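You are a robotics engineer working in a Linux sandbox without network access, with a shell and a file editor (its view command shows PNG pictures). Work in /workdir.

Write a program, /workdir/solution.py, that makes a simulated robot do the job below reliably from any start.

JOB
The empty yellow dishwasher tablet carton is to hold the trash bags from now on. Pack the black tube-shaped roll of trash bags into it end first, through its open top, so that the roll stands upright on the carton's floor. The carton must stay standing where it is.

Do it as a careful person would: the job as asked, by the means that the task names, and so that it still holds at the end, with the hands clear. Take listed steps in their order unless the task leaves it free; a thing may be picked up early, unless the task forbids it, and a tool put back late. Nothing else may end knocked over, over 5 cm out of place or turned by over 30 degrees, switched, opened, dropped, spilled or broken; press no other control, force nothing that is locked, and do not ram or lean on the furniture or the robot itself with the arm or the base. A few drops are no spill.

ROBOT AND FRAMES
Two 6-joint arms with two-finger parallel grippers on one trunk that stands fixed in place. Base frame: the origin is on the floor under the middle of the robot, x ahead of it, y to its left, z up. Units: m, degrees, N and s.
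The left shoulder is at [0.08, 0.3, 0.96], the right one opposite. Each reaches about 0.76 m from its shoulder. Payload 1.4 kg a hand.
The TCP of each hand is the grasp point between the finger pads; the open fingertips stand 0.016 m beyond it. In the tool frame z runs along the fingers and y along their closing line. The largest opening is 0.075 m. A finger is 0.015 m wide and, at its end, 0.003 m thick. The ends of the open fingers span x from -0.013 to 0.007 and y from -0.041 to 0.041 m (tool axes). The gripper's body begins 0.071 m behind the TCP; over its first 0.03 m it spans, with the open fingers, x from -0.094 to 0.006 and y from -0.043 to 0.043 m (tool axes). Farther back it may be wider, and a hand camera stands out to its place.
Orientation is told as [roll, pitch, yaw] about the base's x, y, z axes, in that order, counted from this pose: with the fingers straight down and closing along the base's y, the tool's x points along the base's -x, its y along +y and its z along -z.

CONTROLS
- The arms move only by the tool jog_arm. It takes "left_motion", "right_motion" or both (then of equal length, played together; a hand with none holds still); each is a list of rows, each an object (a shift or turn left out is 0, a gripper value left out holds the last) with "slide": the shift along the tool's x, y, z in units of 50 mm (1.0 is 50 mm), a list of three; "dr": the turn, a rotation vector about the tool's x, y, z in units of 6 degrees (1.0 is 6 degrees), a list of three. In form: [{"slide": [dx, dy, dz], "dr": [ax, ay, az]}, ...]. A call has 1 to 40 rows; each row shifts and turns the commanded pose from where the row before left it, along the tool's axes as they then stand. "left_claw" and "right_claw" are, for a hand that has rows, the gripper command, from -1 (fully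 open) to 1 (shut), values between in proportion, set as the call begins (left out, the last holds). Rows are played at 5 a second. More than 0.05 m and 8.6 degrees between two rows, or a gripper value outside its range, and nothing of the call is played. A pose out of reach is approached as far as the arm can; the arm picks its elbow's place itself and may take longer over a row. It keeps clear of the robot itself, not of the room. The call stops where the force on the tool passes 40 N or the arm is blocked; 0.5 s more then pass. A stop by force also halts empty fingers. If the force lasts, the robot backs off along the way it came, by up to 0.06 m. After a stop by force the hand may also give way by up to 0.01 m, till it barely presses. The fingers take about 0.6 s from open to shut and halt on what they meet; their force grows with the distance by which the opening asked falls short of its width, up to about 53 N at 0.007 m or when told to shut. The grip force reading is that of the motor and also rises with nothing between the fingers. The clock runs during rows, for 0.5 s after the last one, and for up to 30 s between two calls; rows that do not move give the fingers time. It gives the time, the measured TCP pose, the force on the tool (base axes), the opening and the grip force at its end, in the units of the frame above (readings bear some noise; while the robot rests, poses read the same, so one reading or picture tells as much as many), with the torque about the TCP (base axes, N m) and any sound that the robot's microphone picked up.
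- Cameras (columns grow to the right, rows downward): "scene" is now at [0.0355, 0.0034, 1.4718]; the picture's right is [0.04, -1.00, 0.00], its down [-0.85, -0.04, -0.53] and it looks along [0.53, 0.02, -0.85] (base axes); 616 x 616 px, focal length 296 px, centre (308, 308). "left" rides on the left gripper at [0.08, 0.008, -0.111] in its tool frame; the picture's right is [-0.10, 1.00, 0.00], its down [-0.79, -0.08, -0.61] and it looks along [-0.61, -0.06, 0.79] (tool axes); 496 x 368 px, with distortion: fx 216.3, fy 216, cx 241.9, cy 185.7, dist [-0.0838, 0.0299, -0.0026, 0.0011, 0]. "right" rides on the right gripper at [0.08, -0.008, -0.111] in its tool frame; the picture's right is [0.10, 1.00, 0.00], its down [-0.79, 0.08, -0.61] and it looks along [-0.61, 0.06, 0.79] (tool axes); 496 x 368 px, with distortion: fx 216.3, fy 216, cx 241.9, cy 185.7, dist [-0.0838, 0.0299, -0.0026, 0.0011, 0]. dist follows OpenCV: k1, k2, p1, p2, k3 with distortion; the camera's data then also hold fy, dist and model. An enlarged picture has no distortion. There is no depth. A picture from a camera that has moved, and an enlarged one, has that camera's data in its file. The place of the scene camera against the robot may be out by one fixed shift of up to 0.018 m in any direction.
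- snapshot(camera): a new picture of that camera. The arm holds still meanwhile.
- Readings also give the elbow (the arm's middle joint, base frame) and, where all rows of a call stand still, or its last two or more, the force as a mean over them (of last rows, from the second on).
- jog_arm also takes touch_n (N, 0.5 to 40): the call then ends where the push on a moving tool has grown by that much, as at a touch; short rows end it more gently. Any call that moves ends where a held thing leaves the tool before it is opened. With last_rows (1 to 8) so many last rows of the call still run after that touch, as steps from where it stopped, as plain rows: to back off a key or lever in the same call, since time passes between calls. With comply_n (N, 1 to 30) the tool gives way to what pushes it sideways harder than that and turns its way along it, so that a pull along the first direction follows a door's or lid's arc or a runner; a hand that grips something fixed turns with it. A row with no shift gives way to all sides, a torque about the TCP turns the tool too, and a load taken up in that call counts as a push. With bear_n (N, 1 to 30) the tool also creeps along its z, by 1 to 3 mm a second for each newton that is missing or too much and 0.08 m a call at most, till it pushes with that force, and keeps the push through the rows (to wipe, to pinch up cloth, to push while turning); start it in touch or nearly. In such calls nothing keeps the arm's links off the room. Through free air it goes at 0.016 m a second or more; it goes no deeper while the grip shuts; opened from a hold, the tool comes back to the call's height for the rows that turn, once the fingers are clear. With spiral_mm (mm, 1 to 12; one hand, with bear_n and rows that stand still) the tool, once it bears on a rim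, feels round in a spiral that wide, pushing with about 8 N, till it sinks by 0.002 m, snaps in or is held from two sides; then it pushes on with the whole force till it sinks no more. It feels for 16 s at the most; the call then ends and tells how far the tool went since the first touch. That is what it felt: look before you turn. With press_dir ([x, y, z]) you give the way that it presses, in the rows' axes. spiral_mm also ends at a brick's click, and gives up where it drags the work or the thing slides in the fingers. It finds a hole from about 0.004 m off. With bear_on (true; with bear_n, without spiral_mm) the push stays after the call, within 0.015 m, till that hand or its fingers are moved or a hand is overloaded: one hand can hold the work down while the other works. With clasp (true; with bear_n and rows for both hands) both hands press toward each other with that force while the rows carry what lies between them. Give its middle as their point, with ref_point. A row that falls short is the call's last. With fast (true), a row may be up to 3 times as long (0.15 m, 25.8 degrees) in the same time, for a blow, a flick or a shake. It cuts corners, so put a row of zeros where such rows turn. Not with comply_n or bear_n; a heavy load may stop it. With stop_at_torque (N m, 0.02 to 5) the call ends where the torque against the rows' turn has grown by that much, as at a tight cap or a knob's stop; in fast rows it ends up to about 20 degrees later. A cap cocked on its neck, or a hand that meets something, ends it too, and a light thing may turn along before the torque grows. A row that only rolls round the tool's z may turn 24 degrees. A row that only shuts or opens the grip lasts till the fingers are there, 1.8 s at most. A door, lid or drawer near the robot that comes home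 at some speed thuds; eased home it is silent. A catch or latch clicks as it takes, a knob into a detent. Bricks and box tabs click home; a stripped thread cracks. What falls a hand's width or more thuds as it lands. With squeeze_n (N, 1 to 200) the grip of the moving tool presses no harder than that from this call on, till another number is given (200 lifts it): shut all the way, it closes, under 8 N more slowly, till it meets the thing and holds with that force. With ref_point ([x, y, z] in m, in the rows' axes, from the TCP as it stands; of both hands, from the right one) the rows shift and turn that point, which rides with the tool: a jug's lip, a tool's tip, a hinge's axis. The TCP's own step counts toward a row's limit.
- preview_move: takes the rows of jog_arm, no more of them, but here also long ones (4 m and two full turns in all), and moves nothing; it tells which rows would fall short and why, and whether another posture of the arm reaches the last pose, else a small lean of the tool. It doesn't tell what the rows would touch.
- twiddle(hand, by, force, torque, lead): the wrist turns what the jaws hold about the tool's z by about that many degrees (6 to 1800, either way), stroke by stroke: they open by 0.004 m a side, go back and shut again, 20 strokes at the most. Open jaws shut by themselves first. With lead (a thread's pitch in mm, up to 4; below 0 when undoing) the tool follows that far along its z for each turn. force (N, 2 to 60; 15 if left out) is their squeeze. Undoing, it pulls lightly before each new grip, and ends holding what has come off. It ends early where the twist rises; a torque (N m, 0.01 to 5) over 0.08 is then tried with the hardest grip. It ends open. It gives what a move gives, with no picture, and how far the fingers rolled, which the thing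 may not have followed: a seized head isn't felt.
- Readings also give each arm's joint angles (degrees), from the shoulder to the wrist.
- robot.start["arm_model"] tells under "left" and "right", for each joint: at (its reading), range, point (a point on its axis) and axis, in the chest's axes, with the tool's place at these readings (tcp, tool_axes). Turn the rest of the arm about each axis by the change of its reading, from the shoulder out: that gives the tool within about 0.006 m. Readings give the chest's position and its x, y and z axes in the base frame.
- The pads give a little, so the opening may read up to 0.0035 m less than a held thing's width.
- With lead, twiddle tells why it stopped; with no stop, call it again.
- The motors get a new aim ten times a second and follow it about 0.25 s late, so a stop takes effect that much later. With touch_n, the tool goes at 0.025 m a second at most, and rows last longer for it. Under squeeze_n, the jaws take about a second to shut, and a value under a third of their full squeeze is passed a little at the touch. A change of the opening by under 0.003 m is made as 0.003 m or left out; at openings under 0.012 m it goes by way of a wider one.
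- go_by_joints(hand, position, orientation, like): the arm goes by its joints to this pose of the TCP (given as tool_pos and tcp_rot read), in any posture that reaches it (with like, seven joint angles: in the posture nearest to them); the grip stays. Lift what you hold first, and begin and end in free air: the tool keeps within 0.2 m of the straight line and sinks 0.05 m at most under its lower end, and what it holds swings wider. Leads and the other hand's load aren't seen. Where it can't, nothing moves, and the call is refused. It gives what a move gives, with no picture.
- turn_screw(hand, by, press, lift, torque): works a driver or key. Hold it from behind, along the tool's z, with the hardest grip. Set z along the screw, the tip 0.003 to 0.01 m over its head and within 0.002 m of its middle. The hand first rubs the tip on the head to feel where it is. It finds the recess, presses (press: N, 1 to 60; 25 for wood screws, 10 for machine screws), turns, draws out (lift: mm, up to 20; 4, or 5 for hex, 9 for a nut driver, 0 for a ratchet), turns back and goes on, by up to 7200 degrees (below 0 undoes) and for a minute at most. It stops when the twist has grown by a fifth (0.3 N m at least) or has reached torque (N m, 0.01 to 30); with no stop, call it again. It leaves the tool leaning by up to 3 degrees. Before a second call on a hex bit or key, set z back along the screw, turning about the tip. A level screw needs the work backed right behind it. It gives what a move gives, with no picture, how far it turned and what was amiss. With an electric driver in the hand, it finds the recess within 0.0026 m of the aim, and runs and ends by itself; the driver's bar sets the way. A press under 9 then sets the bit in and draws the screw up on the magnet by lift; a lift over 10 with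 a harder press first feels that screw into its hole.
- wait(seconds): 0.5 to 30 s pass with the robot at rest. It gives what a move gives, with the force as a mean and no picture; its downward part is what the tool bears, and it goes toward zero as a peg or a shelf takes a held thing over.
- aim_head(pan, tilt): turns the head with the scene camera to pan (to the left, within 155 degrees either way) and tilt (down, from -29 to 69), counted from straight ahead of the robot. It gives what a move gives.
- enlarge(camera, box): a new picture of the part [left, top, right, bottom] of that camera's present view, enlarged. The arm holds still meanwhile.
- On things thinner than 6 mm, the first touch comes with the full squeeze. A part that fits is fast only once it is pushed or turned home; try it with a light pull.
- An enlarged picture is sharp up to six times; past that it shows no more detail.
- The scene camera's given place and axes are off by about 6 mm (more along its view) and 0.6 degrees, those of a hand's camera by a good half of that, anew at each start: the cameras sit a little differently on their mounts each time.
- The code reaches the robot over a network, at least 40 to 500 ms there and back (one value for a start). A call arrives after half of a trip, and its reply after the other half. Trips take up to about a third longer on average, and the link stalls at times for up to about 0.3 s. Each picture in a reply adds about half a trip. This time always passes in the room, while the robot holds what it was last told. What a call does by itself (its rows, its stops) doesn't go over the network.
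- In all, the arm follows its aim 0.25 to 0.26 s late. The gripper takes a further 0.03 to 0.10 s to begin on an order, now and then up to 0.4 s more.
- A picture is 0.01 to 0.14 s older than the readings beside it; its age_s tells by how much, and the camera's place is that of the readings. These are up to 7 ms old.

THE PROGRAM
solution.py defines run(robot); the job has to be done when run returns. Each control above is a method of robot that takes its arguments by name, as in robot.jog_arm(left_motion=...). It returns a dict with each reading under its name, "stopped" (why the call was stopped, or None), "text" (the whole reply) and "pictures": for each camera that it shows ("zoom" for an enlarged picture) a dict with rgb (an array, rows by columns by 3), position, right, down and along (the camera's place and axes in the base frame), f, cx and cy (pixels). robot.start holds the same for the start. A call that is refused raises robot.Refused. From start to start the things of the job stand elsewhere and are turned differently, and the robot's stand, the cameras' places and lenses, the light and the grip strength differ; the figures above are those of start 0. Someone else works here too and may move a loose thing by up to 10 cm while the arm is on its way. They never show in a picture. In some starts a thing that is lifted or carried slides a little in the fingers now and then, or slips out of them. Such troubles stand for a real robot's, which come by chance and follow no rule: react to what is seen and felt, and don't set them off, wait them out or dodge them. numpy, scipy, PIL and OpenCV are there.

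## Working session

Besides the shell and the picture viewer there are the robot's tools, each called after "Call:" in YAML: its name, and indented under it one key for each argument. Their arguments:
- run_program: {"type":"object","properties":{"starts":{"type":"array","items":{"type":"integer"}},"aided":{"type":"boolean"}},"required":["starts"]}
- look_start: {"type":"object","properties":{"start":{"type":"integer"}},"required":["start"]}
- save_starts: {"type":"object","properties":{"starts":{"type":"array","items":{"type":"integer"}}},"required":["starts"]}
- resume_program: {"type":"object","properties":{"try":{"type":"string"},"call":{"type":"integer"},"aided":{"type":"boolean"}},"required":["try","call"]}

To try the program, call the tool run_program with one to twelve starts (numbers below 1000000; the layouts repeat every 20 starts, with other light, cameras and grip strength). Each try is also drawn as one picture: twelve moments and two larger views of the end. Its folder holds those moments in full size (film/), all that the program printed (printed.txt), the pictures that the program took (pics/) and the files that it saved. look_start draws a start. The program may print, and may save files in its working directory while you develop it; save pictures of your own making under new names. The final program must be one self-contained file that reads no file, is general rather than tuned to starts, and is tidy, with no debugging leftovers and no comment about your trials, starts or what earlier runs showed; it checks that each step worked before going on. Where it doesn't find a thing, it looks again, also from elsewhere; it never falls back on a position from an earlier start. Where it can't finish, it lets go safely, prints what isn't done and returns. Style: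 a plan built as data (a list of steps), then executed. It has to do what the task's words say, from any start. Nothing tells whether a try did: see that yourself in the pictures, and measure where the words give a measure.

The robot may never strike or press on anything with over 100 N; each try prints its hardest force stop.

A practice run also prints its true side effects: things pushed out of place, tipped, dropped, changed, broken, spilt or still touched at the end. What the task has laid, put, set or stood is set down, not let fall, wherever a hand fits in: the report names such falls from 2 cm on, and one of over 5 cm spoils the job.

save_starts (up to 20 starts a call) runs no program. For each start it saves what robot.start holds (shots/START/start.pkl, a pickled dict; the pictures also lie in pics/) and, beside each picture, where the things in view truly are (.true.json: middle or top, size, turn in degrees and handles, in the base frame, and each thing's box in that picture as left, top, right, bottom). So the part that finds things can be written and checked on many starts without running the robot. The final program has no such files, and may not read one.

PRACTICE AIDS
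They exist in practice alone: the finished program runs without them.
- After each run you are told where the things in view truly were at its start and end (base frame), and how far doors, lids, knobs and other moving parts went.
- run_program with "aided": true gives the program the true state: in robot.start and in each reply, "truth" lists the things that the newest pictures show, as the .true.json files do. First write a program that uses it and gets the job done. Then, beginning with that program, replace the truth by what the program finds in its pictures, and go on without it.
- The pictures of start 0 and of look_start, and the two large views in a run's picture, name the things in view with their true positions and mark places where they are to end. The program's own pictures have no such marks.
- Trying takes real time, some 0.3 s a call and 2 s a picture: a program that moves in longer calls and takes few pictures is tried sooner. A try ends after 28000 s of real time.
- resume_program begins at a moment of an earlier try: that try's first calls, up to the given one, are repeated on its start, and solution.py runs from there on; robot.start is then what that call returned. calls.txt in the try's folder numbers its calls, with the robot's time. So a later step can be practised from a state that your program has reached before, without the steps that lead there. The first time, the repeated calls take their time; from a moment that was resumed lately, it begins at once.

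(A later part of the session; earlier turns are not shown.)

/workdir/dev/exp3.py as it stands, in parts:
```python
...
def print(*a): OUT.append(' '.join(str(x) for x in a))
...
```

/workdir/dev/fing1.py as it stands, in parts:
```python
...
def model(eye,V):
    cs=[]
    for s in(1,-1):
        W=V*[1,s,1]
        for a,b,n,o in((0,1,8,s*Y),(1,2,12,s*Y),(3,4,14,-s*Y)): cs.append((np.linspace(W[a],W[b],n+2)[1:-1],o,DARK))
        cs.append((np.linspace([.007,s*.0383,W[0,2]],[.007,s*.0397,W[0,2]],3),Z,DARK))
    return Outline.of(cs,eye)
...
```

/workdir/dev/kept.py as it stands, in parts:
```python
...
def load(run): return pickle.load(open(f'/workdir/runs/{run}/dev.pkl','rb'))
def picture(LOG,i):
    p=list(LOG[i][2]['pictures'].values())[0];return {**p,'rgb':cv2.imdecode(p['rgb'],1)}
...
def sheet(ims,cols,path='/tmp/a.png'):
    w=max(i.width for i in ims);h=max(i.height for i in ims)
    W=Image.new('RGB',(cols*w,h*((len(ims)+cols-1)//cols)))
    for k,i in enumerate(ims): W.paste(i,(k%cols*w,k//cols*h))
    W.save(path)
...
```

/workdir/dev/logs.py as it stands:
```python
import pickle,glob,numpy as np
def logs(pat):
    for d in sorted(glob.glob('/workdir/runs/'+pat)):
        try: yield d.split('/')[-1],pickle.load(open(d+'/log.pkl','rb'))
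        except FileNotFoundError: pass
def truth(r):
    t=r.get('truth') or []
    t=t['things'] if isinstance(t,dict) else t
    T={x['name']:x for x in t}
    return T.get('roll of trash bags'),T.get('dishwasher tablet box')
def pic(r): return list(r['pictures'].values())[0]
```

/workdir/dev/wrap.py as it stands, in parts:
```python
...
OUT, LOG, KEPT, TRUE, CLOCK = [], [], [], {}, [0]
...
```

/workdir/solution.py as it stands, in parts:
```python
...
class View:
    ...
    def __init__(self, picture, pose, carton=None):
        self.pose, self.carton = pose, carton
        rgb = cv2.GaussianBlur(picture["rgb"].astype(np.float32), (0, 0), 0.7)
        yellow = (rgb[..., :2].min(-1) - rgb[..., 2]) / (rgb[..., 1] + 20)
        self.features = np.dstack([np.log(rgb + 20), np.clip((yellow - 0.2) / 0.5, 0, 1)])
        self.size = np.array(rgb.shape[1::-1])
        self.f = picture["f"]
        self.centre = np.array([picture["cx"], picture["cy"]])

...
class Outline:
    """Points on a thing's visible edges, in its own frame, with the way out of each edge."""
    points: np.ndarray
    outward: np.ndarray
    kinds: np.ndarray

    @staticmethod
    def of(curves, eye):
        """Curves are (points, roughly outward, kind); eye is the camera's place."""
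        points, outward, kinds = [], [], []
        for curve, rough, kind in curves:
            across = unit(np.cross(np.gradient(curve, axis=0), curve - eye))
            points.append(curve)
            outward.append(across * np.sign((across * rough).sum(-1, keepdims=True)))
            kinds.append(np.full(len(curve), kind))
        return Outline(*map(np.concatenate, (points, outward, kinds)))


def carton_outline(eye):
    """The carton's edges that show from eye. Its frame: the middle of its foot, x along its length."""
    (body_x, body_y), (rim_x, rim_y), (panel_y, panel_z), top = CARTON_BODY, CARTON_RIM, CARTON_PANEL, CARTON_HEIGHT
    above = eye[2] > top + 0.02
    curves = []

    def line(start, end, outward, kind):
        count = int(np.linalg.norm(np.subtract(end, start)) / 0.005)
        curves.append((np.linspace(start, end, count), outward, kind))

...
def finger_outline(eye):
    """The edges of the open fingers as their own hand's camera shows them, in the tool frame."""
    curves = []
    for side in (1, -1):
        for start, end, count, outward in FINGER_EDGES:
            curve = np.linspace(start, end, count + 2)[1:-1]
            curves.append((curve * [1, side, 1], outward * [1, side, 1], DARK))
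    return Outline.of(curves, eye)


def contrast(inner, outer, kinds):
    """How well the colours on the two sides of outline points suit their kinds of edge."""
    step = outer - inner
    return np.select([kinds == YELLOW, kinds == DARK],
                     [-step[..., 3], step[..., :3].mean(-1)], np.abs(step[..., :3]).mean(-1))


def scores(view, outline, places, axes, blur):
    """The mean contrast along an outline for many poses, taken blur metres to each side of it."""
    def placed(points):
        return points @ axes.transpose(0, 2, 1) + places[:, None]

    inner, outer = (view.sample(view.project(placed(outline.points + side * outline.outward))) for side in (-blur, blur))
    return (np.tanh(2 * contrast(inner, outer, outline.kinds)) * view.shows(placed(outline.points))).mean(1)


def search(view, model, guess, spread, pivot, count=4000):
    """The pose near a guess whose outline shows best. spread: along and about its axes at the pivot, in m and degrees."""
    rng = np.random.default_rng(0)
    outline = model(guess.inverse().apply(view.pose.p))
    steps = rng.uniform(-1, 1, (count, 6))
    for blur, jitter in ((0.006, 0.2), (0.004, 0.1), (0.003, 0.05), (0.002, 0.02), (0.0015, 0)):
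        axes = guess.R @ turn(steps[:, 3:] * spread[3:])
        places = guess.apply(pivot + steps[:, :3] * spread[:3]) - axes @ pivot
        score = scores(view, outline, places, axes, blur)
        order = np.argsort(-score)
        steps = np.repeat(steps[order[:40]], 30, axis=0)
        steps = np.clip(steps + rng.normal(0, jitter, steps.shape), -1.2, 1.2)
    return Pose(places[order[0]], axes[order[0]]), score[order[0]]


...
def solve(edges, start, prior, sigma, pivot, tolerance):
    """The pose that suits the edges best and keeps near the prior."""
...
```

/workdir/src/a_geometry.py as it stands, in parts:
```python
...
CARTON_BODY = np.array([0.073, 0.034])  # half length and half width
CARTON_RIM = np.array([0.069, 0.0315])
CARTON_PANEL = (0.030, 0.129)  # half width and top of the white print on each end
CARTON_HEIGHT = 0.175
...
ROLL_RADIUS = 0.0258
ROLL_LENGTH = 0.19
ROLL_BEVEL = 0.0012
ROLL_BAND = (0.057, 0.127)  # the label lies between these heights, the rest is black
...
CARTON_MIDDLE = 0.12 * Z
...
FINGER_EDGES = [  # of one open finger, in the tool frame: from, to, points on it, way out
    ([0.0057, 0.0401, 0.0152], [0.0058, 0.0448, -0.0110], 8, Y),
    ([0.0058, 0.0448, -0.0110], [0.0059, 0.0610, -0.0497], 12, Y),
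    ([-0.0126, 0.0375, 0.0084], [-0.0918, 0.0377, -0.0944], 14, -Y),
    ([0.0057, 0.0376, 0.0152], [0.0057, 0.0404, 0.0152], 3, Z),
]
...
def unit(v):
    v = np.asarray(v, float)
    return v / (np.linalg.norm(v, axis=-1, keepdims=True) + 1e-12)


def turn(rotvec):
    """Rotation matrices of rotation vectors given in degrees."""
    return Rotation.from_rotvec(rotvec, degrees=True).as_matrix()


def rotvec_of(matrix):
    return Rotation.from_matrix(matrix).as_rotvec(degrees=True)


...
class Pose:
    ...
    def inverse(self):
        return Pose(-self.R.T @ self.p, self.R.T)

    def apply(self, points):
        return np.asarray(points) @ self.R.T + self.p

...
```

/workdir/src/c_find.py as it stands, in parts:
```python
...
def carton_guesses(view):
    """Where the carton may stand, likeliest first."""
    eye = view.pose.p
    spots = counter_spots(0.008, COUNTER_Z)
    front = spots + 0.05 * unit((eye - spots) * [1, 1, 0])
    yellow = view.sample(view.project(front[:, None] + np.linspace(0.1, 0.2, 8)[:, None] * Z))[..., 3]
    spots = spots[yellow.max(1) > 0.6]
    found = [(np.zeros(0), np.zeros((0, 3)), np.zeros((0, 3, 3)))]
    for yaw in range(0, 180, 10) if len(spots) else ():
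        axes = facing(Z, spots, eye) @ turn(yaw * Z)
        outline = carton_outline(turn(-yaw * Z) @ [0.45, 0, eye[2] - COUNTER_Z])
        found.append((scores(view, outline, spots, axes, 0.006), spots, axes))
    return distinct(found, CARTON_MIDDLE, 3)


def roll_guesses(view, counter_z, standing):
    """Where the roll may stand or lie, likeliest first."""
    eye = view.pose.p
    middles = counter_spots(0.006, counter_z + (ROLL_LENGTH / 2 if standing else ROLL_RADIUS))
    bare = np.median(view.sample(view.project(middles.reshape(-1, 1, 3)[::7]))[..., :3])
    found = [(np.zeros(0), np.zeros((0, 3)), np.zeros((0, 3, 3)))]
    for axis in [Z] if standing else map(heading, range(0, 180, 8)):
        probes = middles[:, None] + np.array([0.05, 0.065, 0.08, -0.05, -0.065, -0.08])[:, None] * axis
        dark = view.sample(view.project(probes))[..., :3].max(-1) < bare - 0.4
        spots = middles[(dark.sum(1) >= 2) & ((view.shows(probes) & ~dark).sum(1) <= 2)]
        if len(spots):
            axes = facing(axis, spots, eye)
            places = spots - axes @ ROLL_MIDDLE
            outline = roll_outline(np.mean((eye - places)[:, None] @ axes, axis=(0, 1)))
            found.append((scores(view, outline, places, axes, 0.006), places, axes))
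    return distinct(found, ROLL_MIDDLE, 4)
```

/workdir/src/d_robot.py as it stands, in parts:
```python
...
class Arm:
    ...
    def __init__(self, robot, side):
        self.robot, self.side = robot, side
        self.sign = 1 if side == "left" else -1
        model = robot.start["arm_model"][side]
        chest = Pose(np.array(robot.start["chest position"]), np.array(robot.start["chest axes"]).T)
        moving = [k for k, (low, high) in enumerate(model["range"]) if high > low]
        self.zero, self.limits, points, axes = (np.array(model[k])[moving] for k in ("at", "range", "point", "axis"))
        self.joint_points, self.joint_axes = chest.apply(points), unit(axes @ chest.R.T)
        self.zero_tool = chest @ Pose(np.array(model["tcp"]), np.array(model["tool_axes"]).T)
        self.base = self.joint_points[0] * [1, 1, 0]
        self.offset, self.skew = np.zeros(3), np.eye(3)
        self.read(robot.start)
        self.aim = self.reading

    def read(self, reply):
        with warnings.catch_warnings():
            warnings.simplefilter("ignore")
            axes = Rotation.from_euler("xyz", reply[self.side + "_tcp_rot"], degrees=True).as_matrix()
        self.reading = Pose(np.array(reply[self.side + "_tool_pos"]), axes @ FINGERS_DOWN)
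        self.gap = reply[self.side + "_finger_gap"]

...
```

View /tmp/a.png

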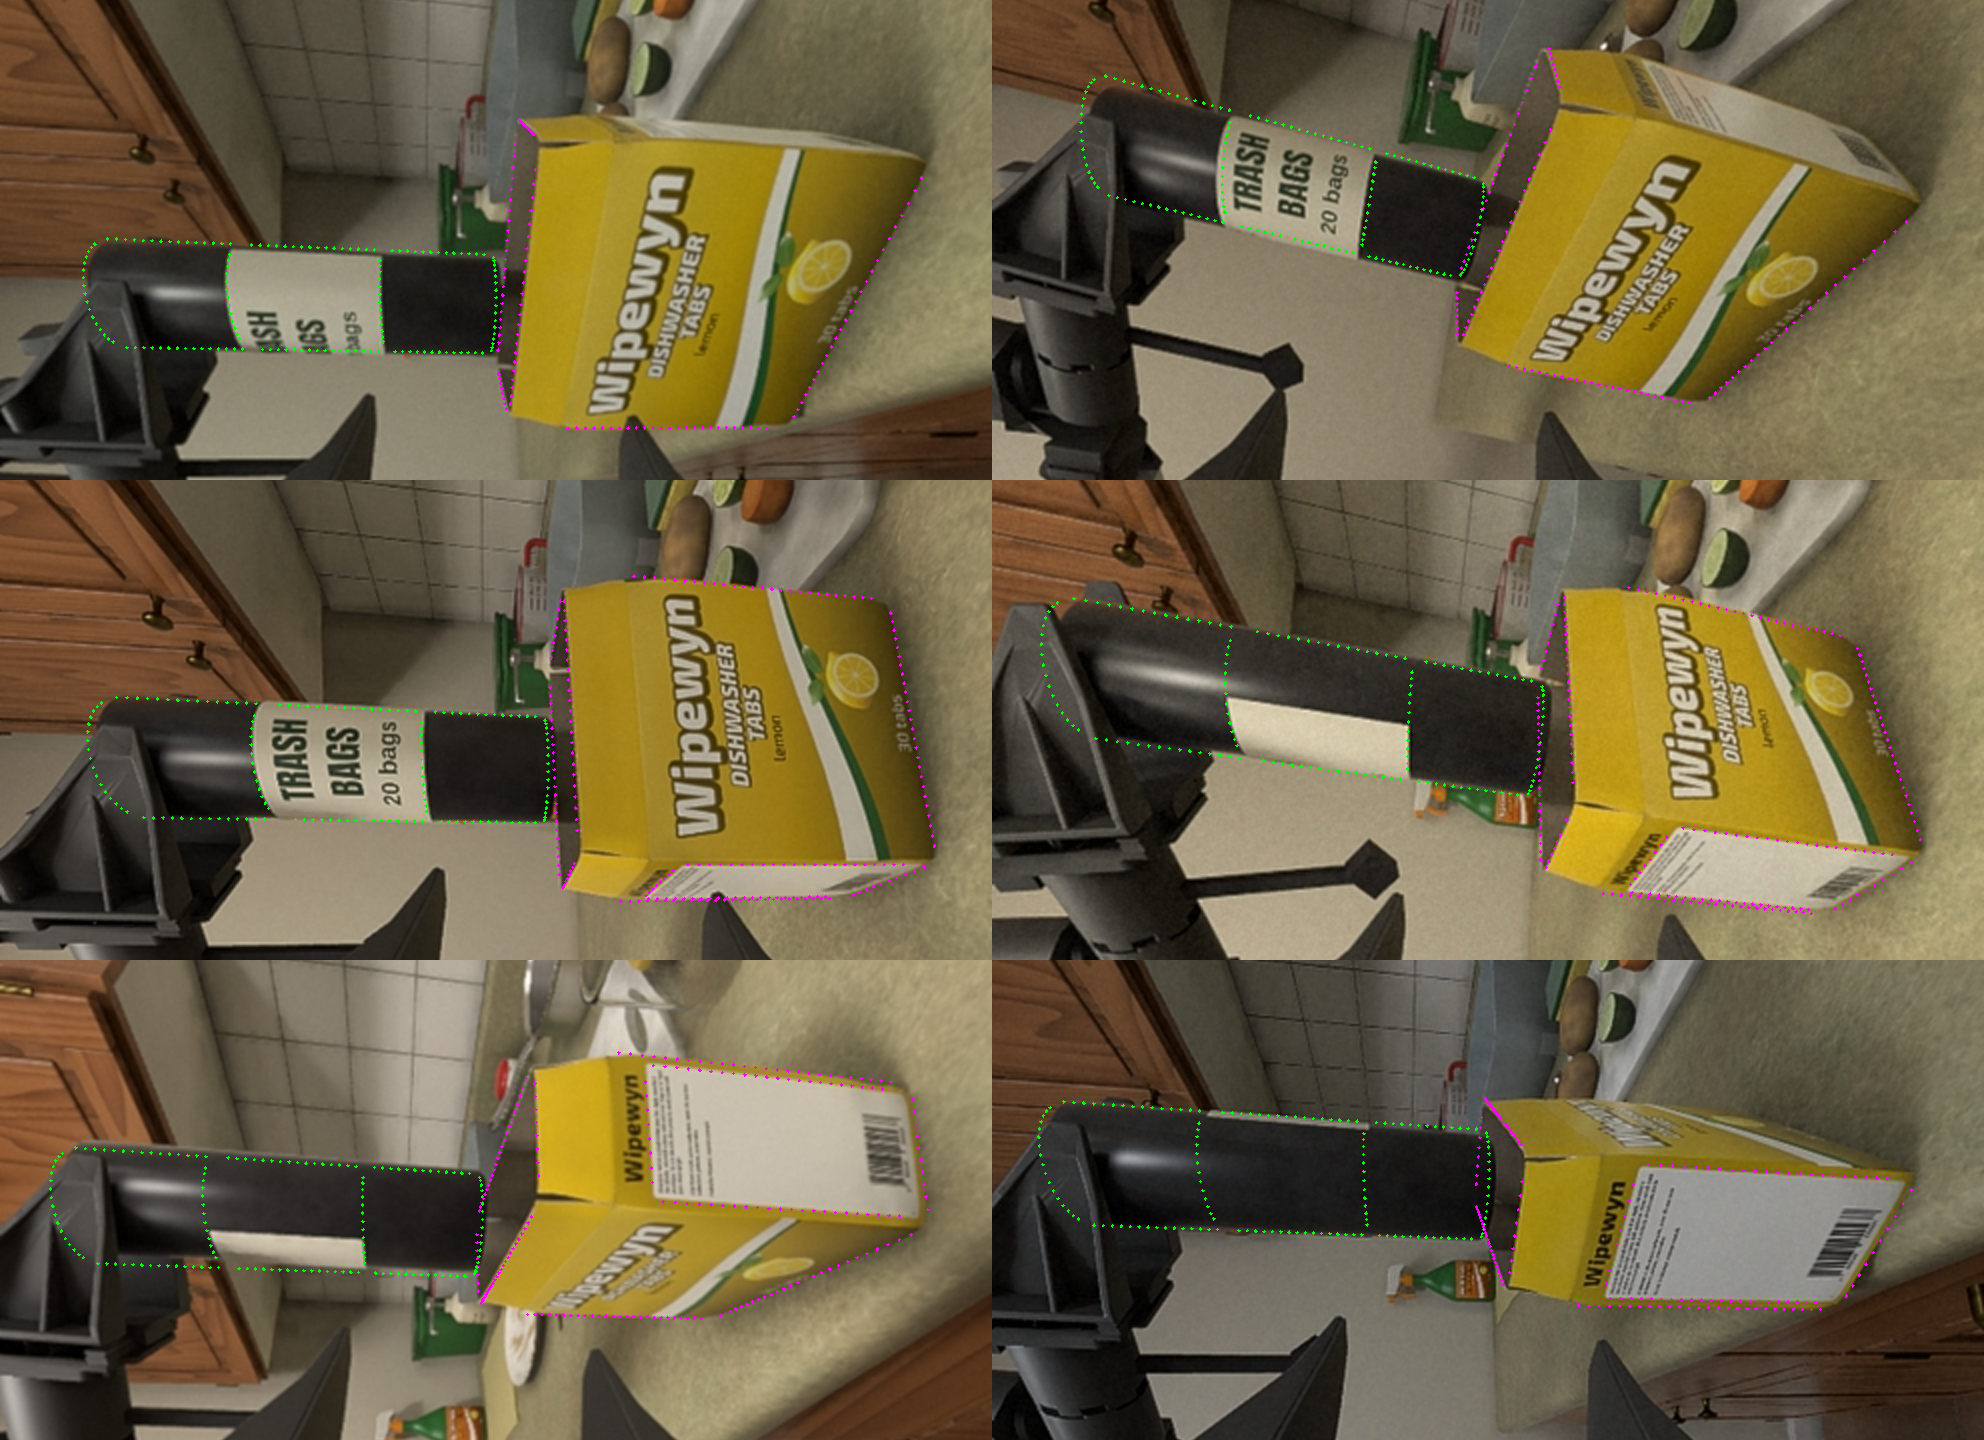

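```bash
cd /workdir && cat > src/b_vision.py <<'EOF'


# ---------------------------------------------------------------- fitting outlines to pictures

YELLOW, DARK, ANY = range(3)  # what an outline has on its inner side


def camera_pose(picture):
    axes = np.array([picture[k] for k in ("right", "down", "along")]).T
    return Pose(np.array(picture["position"]), Rotation.from_matrix(axes).as_matrix())


class View:
    """A picture without distortion, with its camera and what may hide things in it."""

    def __init__(self, picture, pose, carton=None):
        rgb = cv2.GaussianBlur(picture["rgb"].astype(np.float32), (0, 0), 0.7)
        yellow = (rgb[..., :2].min(-1) - rgb[..., 2]) / (rgb[..., 1] + 20)
        self.features = np.dstack([np.log(rgb.mean(-1) + 20), np.clip((yellow - 0.2) / 0.5, 0, 1)])
        self.size = np.array(rgb.shape[1::-1])
        self.f, self.centre = picture["f"], np.array([picture["cx"], picture["cy"]])
        self.pose, self.carton = pose, carton
        self.ceiling = np.inf  # a hand hides what is higher

    def project(self, points):
        local = (points - self.pose.p) @ self.pose.R
        return self.centre + self.f * local[..., :2] / np.maximum(local[..., 2:], 1e-3)

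    def shows(self, points):
        """Which points lie in the picture, under the ceiling and not behind a wall of the carton."""
        pixels = self.project(points)
        x, y = pixels[..., 0], pixels[..., 1]
        shown = (x > 3) & (y > 3) & (x < self.size[0] - 3) & (y < self.size[1] - 3) & (points[..., 2] < self.ceiling)
        if self.carton is None:
            return shown
        start = self.carton.inverse().apply(points)
        ray = self.carton.inverse().apply(self.pose.p) - start
        middle, half = -start[..., :2] / (ray[..., :2] + 1e-9), CARTON_RIM / np.abs(ray[..., :2] + 1e-9)
        enter = np.maximum(middle[..., 0] - half[..., 0], middle[..., 1] - half[..., 1])
        leave = np.minimum(middle[..., 0] + half[..., 0], middle[..., 1] + half[..., 1])
        for t in (enter, leave):
            shown &= (enter > leave) | (t < 0) | (start[..., 2] + t * ray[..., 2] > CARTON_HEIGHT + 0.003)
        return shown

    def sample(self, pixels):
        """Log brightness and yellowness at an array of pixels."""
        where = (pixels - 0.5).astype(np.float32)
        return cv2.remap(self.features, where, None, cv2.INTER_LINEAR, borderMode=cv2.BORDER_REPLICATE)

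    def outline(self, model, pose):
        return model(pose.inverse().apply(self.pose.p))


@dataclass
class Outline:
    """Points on a thing's visible edges, in its own frame, with the way out of each edge."""
    points: np.ndarray
    outward: np.ndarray
    kinds: np.ndarray

    @staticmethod
    def of(curves, eye):
        """Curves are (points, roughly outward, kind); eye is the camera's place."""
        points, outward, kinds = [], [], []
        for curve, rough, kind in curves:
            across = unit(np.cross(np.gradient(curve, axis=0), curve - eye))
            points.append(curve)
            outward.append(across * np.sign((across * rough).sum(-1, keepdims=True)))
            kinds.append(np.full(len(curve), kind))
        return Outline(*map(np.concatenate, (points, outward, kinds)))


def carton_outline(eye):
    """The carton's edges that show from eye. Its frame: the middle of its foot, x along its length."""
    (body_x, body_y), (rim_x, rim_y), (panel_y, panel_z), top = CARTON_BODY, CARTON_RIM, CARTON_PANEL, CARTON_HEIGHT
    above = eye[2] > top + 0.02
    curves = []

    def line(start, end, outward, kind, count):
        curves.append((np.linspace(start, end, count), outward, kind))

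    def turned_to_eye(k, side):
        return (side * eye[k] - CARTON_BODY[k]) / np.linalg.norm(eye[:2])

    for s in (1, -1):
        end, side = turned_to_eye(0, s), turned_to_eye(1, s)
        if side > 0.1 or above:
            line([-0.058, s * rim_y, top], [0.058, s * rim_y, top], Z, YELLOW if side > 0.1 else ANY, 23)
        if end > 0.1 or above:
            line([s * rim_x, -0.02, top], [s * rim_x, 0.02, top], Z, YELLOW if end > 0.1 else ANY, 8)
        if side > 0.25:
            line([-0.065, s * body_y, 0], [0.065, s * body_y, 0], -Z, YELLOW, 26)
        if end > 0.25:
            line([s * body_x, -0.026, 0], [s * body_x, 0.026, 0], -Z, YELLOW, 10)
            line([s * body_x, -0.022, panel_z], [s * body_x, 0.022, panel_z], -Z, YELLOW, 8)
        for t in (1, -1):
            side = turned_to_eye(1, t)
            if end > (0.06 if side > 0 else 0.25):
                line([s * body_x, t * panel_y, 0.015], [s * body_x, t * panel_y, 0.125], -t * Y, YELLOW, 22)
            if end * side < 0:
                corner = np.array([s, t, 1])
                normal = unit(np.cross(eye - corner * [body_x, body_y, 0], Z))
                normal *= np.sign(normal @ corner)
                edge = corner * [body_x - CARTON_ROUNDING, body_y - CARTON_ROUNDING, 0] + CARTON_ROUNDING * normal
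                if max(end, side) > 0.25:
                    line(edge + 0.01 * Z, edge + 0.14 * Z, normal, YELLOW, 26)
                line(edge + CARTON_FOLD * Z, corner * [*CARTON_FLAP, top - 0.003], normal, YELLOW, 8)
    return Outline.of(curves, eye)


def roll_outline(eye):
    """The roll's silhouette and its label's ends. Its frame: the middle of its foot, z along it."""
    toward = np.arctan2(eye[1], eye[0])
    graze = np.arccos(min(ROLL_RADIUS / (np.linalg.norm(eye[:2]) + 1e-9), 1))
    curves = []

    def spokes(angles):
        return np.stack([np.cos(toward + angles), np.sin(toward + angles), np.zeros_like(angles)], -1)

    for start, end, kind, count in ((0, ROLL_BAND[0], DARK, 13), (*ROLL_BAND, ANY, 16), (ROLL_BAND[1], ROLL_LENGTH, DARK, 14)):
        heights = np.linspace(start + 0.004, end - 0.004, count)[:, None]
        curves += [(ROLL_RADIUS * spoke + heights * Z, spoke, kind) for spoke in spokes(np.array([graze, -graze]))]
    arc = np.linspace(-1.15, 1.15, 17)
    for height, outward, bevel in ((0, -Z, 0), (ROLL_LENGTH, Z, ROLL_BEVEL)):
        rim = spokes(arc + np.pi * ((eye - height * Z) @ outward > 0))
        curves.append((ROLL_RADIUS * rim + height * Z - bevel * (rim + outward), rim + outward, DARK))
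    for height, outward in zip(ROLL_BAND, (Z, -Z)):
        curves.append((ROLL_RADIUS * spokes(arc[2:-2]) + height * Z, outward, DARK))
    return Outline.of(curves, eye)


def finger_outline(eye):
    """The edges of the open fingers as their own hand's camera shows them, in the tool frame."""
    curves = []
    for side in (1, -1):
        for start, end, count, outward in FINGER_EDGES:
            curve = np.linspace(start, end, count + 2)[1:-1]
            curves.append((curve * [1, side, 1], outward * [1, side, 1], DARK))
    return Outline.of(curves, eye)


def contrast(inner, outer, kinds):
    """How well the colours on the two sides of outline points suit their kinds of edge."""
    step = outer - inner
    return np.select([kinds == YELLOW, kinds == DARK], [-step[..., 1], step[..., 0]], np.abs(step[..., 0]))


def scores(view, outline, places, axes, blur):
    """The mean contrast along an outline for many poses, taken blur metres to each side of it."""
    def placed(points):
        return points @ axes.transpose(0, 2, 1) + places[:, None]

    inner, outer = (view.sample(view.project(placed(outline.points + side * outline.outward))) for side in (-blur, blur))
    return (np.tanh(2 * contrast(inner, outer, outline.kinds)) * view.shows(placed(outline.points))).mean(1)


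def search(views, model, guess, spread, pivot, count):
    """The pose near a guess whose outline shows best."""
    rng = np.random.default_rng(0)
    outlines = [view.outline(model, guess) for view in views]
    steps = rng.uniform(-1, 1, (count, 6))
    for blur, jitter in ((0.006, 0.2), (0.004, 0.1), (0.003, 0.05), (0.002, 0.02), (0.0015, 0)):
        axes = guess.R @ turn(steps[:, 3:] * spread[3:])
        places = guess.apply(pivot + steps[:, :3] * spread[:3]) - axes @ pivot
        order = np.argsort(-sum(scores(view, outline, places, axes, blur) for view, outline in zip(views, outlines)))
        steps = np.repeat(steps[order[:30]], 20, axis=0)
        steps = np.clip(steps + rng.normal(0, jitter, steps.shape), -1.2, 1.2)
    return Pose(places[order[0]], axes[order[0]])


class Edges:
    """The edges in a picture that lie across a predicted outline, up to reach metres from it."""

    def __init__(self, view, model, pose, reach):
        outline = view.outline(model, pose)
        points = pose.apply(outline.points)
        pixels = view.project(points)
        scale = view.f / np.linalg.norm(points - view.pose.p, axis=1)
        normals = unit(view.project(pose.apply(outline.points + 0.001 * outline.outward)) - pixels)
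        along = normals[:, ::-1] * [1, -1] * scale[:, None]
        half = max(5, int(2 * reach * scale.mean()))
        offsets = np.arange(-half - 3, half + 4) / 2
        across = pixels[:, None] + offsets[:, None] * normals[:, None]
        profile = np.mean([view.sample(across + k * along[:, None]) for k in np.linspace(-0.002, 0.002, 5)], axis=0)
        strength = contrast(profile[:, :-4], profile[:, 4:], outline.kinds[:, None])
        offsets = offsets[2:-2]
        peak = (strength * np.exp(-0.5 * (offsets / offsets[-1]) ** 2))[:, 1:-1].argmax(1) + 1
        left, top, right = (strength[np.arange(len(peak)), peak + k] for k in (-1, 0, 1))
        offset = offsets[peak] + 0.25 * np.clip((right - left) / np.maximum(2 * top - left - right, 1e-6), -1, 1)
        shown = view.shows(points)
        good = shown & (top > 0.05)
        self.view, self.sought = view, max(shown.sum(), 30)
        self.points, self.pixels = outline.points[good], (pixels + offset[:, None] * normals)[good]
        self.normals, self.weights = (normals / scale[:, None])[good], np.sqrt(np.minimum(top[good] / 0.2, 1))
        self.blurred = (outline.kinds != ANY)[good]

    def misses(self, pose, shrink):
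        """How far the edges lie inside the outline. Blur and gloss make dark things look a little shrunk."""
        return ((self.view.project(pose.apply(self.points)) - self.pixels) * self.normals).sum(1) - shrink * self.blurred


@dataclass
class Fit:
    pose: Pose
    supports: list  # for each view, the share of the visible outline that lies within a millimetre of an edge

    @property
    def support(self):
        return min(self.supports)


def refine(views, model, guess, spread, pivot, start=None):
    """Fits a pose to the edges near it. spread: its doubt along and about its own axes at the pivot, in m and degrees."""
    spread = np.array(spread) + 1e-5

    def pose_at(step):
        axes = guess.R @ turn(step[3:6] * spread[3:])
        return Pose(guess.apply(pivot + step[:3] * spread[:3]) - axes @ pivot, axes)

    def misses(step):
        pose = pose_at(step)
        return [e.misses(pose, SHRINK * shrink) for e, shrink in zip(edges, step[6:])]

    def residuals(step):
        off = np.concatenate(misses(step)) / tolerance
        return np.r_[0.7 * weights * np.sign(off) * np.sqrt(np.log1p(off ** 2)), step]

    first = guess.inverse() @ (start or guess)
    step = np.r_[np.r_[first.apply(pivot) - pivot, rotvec_of(first.R)] / spread, np.zeros(len(views))]
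    for reach, tolerance in ((0.005, 0.0015), (0.003, 0.0008), (0.002, 0.0005)):
        edges = [Edges(view, model, pose_at(step), reach) for view in views]
        weights = np.concatenate([e.weights for e in edges])
        step = least_squares(residuals, step, max_nfev=12).x
    return Fit(pose_at(step), [(np.abs(m) < 0.001).sum() / e.sought for m, e in zip(misses(step), edges)])


def locate(views, model, guess, spread, pivot, count=3000):
    """Searches the whole spread round a guess, and fits what it finds."""
    return refine(views, model, guess, spread, pivot, search(views, model, guess, np.array(spread), pivot, count))
EOF
python - <<'EOF'
g=open('src/a_geometry.py').read()
g=g.replace("CARTON_RIM =","CARTON_ROUNDING = 0.002\nCARTON_FOLD = 0.148\nCARTON_FLAP = (0.069, 0.0315)\nSHRINK = 0.0003\nCARTON_RIM =")
open('src/a_geometry.py','w').write(g)
g=open('src/c_find.py').read()
g=g.replace("[..., 3]","[..., 1]").replace("[..., :3])\n","[..., 0])\n").replace("[..., :3].max(-1)","[..., 0]")
open('src/c_find.py','w').write(g)
EOF
cat > dev/cal2.py <<'EOF'
from vis import *
import kept,os,glob,time
np.set_printoptions(precision=2,suppress=True)
data=[]
for d in sorted(glob.glob('/workdir/runs/00[67]*')):
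    n=os.path.basename(d);LOG,K=kept.load(n)
    for tag,idx in(('carton',0),('watch',0),('watch',-1)):
        ks=[k for k in K if k['tag']==tag]
        if not ks: continue
        k=ks[idx];p=kept.picture(LOG,k['call'])
        cam=Pose(*k['cam'])
        data.append([n+tag,p,View(p,cam),Pose(*k['pose'])])
names=['bx','by','round','fold','fx','fy','rx','ry','py','pz']
def setp(x):
    global CARTON_BODY,CARTON_ROUNDING,CARTON_FOLD,CARTON_FLAP,CARTON_RIM,CARTON_PANEL
    CARTON_BODY=x[:2].copy();CARTON_ROUNDING=x[2];CARTON_FOLD=x[3];CARTON_FLAP=x[4:6].copy();CARTON_RIM=x[6:8].copy();CARTON_PANEL=x[8:10].copy()
x0=np.array([.0738,.0348,.002,.148,.069,.0315,.069,.0315,.030,.129]);sig=[.03,.03,.03,3,3,5]
for it in range(6):
    setp(x0);H=np.eye(len(x0))/.003**2;g=np.zeros(len(x0));H[3,3]=1e10;sup=[];shr=[]
    for d in data:
        f=refine([d[2]],carton_outline,d[3],sig,CARTON_MIDDLE);d[3]=f.pose;sup.append(f.support)
        e=Edges(d[2],carton_outline,f.pose,.003 if it<2 else .002);o=d[2].outline(carton_outline,f.pose)
        idx=[np.argmin(np.linalg.norm(o.points-q,axis=1)) for q in e.points];P0=e.points.copy();m0=e.misses(f.pose,0);J=[]
        for k in range(len(x0)):
            setp(x0+1e-6*np.eye(len(x0))[k]);o2=d[2].outline(carton_outline,f.pose)
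            e.points=o2.points[idx] if len(o2.points)==len(o.points) else P0;J.append((e.misses(f.pose,0)-m0)/1e-6)
        setp(x0);e.points=P0;B=[]
        for k in range(6):
            s=1e-6*np.eye(6)[k];B.append((e.misses(f.pose@Pose(s[:3],turn(s[3:]*57.3)),0)-m0)/1e-6)
        w=e.weights/np.sqrt(1+(m0/.0006)**2)/.0006
        J=np.array(J).T*w[:,None];B=np.array(B).T*w[:,None];r=m0*w
        Q=np.eye(len(r))-B@np.linalg.pinv(B);H+=J.T@Q@J;g+=J.T@Q@r
    x0=x0-np.linalg.solve(H,g);print(dict(zip(names,(x0*1000).round(1).tolist())),np.mean(sup),np.min(sup))
print(np.sqrt(np.diag(np.linalg.inv(H)))*1000)
ims=[]
for d in [d for d in data if 'watch' in d[0]][1::4]:
    v=d[2];im=cv2.resize(d[1]['rgb'],None,fx=1.3,fy=1.3,interpolation=cv2.INTER_CUBIC);e=Edges(v,carton_outline,d[3],.002)
    for p in v.project(d[3].apply(v.outline(carton_outline,d[3]).points))*1.3: cv2.circle(im,(int(p[0]*4-2),int(p[1]*4-2)),5,(255,0,255),-1,shift=2)
    for p,m in zip(e.pixels*1.3,e.misses(d[3],0)): cv2.circle(im,(int(p[0]*4-2),int(p[1]*4-2)),5,(0,255,0) if abs(m)<.0006 else (0,100,255),-1,shift=2)
    ims.append(Image.fromarray(im))
sheet(ims,3)
EOF
cd dev && python cal2.py
```

```text
{'bx': 73.8, 'by': 34.8, 'round': 2.0, 'fold': 148.0, 'fx': 69.0, 'fy': 31.5, 'rx': 69.0, 'ry': 31.5, 'py': 30.0, 'pz': 129.0} 0.7882928872428018 0.5526315789473685
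{'bx': 73.8, 'by': 34.8, 'round': 2.0, 'fold': 148.0, 'fx': 69.0, 'fy': 31.5, 'rx': 69.0, 'ry': 31.5, 'py': 30.0, 'pz': 129.0} 0.7882928872428018 0.5526315789473685
{'bx': 73.8, 'by': 34.8, 'round': 2.0, 'fold': 148.0, 'fx': 69.0, 'fy': 31.5, 'rx': 69.0, 'ry': 31.5, 'py': 30.0, 'pz': 129.0} 0.7882928872428018 0.5526315789473685
{'bx': 73.8, 'by': 34.8, 'round': 2.0, 'fold': 148.0, 'fx': 69.0, 'fy': 31.5, 'rx': 69.0, 'ry': 31.5, 'py': 30.0, 'pz': 129.0} 0.7882928872428018 0.5526315789473685
{'bx': 73.8, 'by': 34.8, 'round': 2.0, 'fold': 148.0, 'fx': 69.0, 'fy': 31.5, 'rx': 69.0, 'ry': 31.5, 'py': 30.0, 'pz': 129.0} 0.7882928872428018 0.5526315789473685
{'bx': 73.8, 'by': 34.8, 'round': 2.0, 'fold': 148.0, 'fx': 69.0, 'fy': 31.5, 'rx': 69.0, 'ry': 31.5, 'py': 30.0, 'pz': 129.0} 0.7882928872428018 0.5526315789473685
[3.   3.   3.   0.01 3.   3.   3.   3.   3.   3.  ]
```

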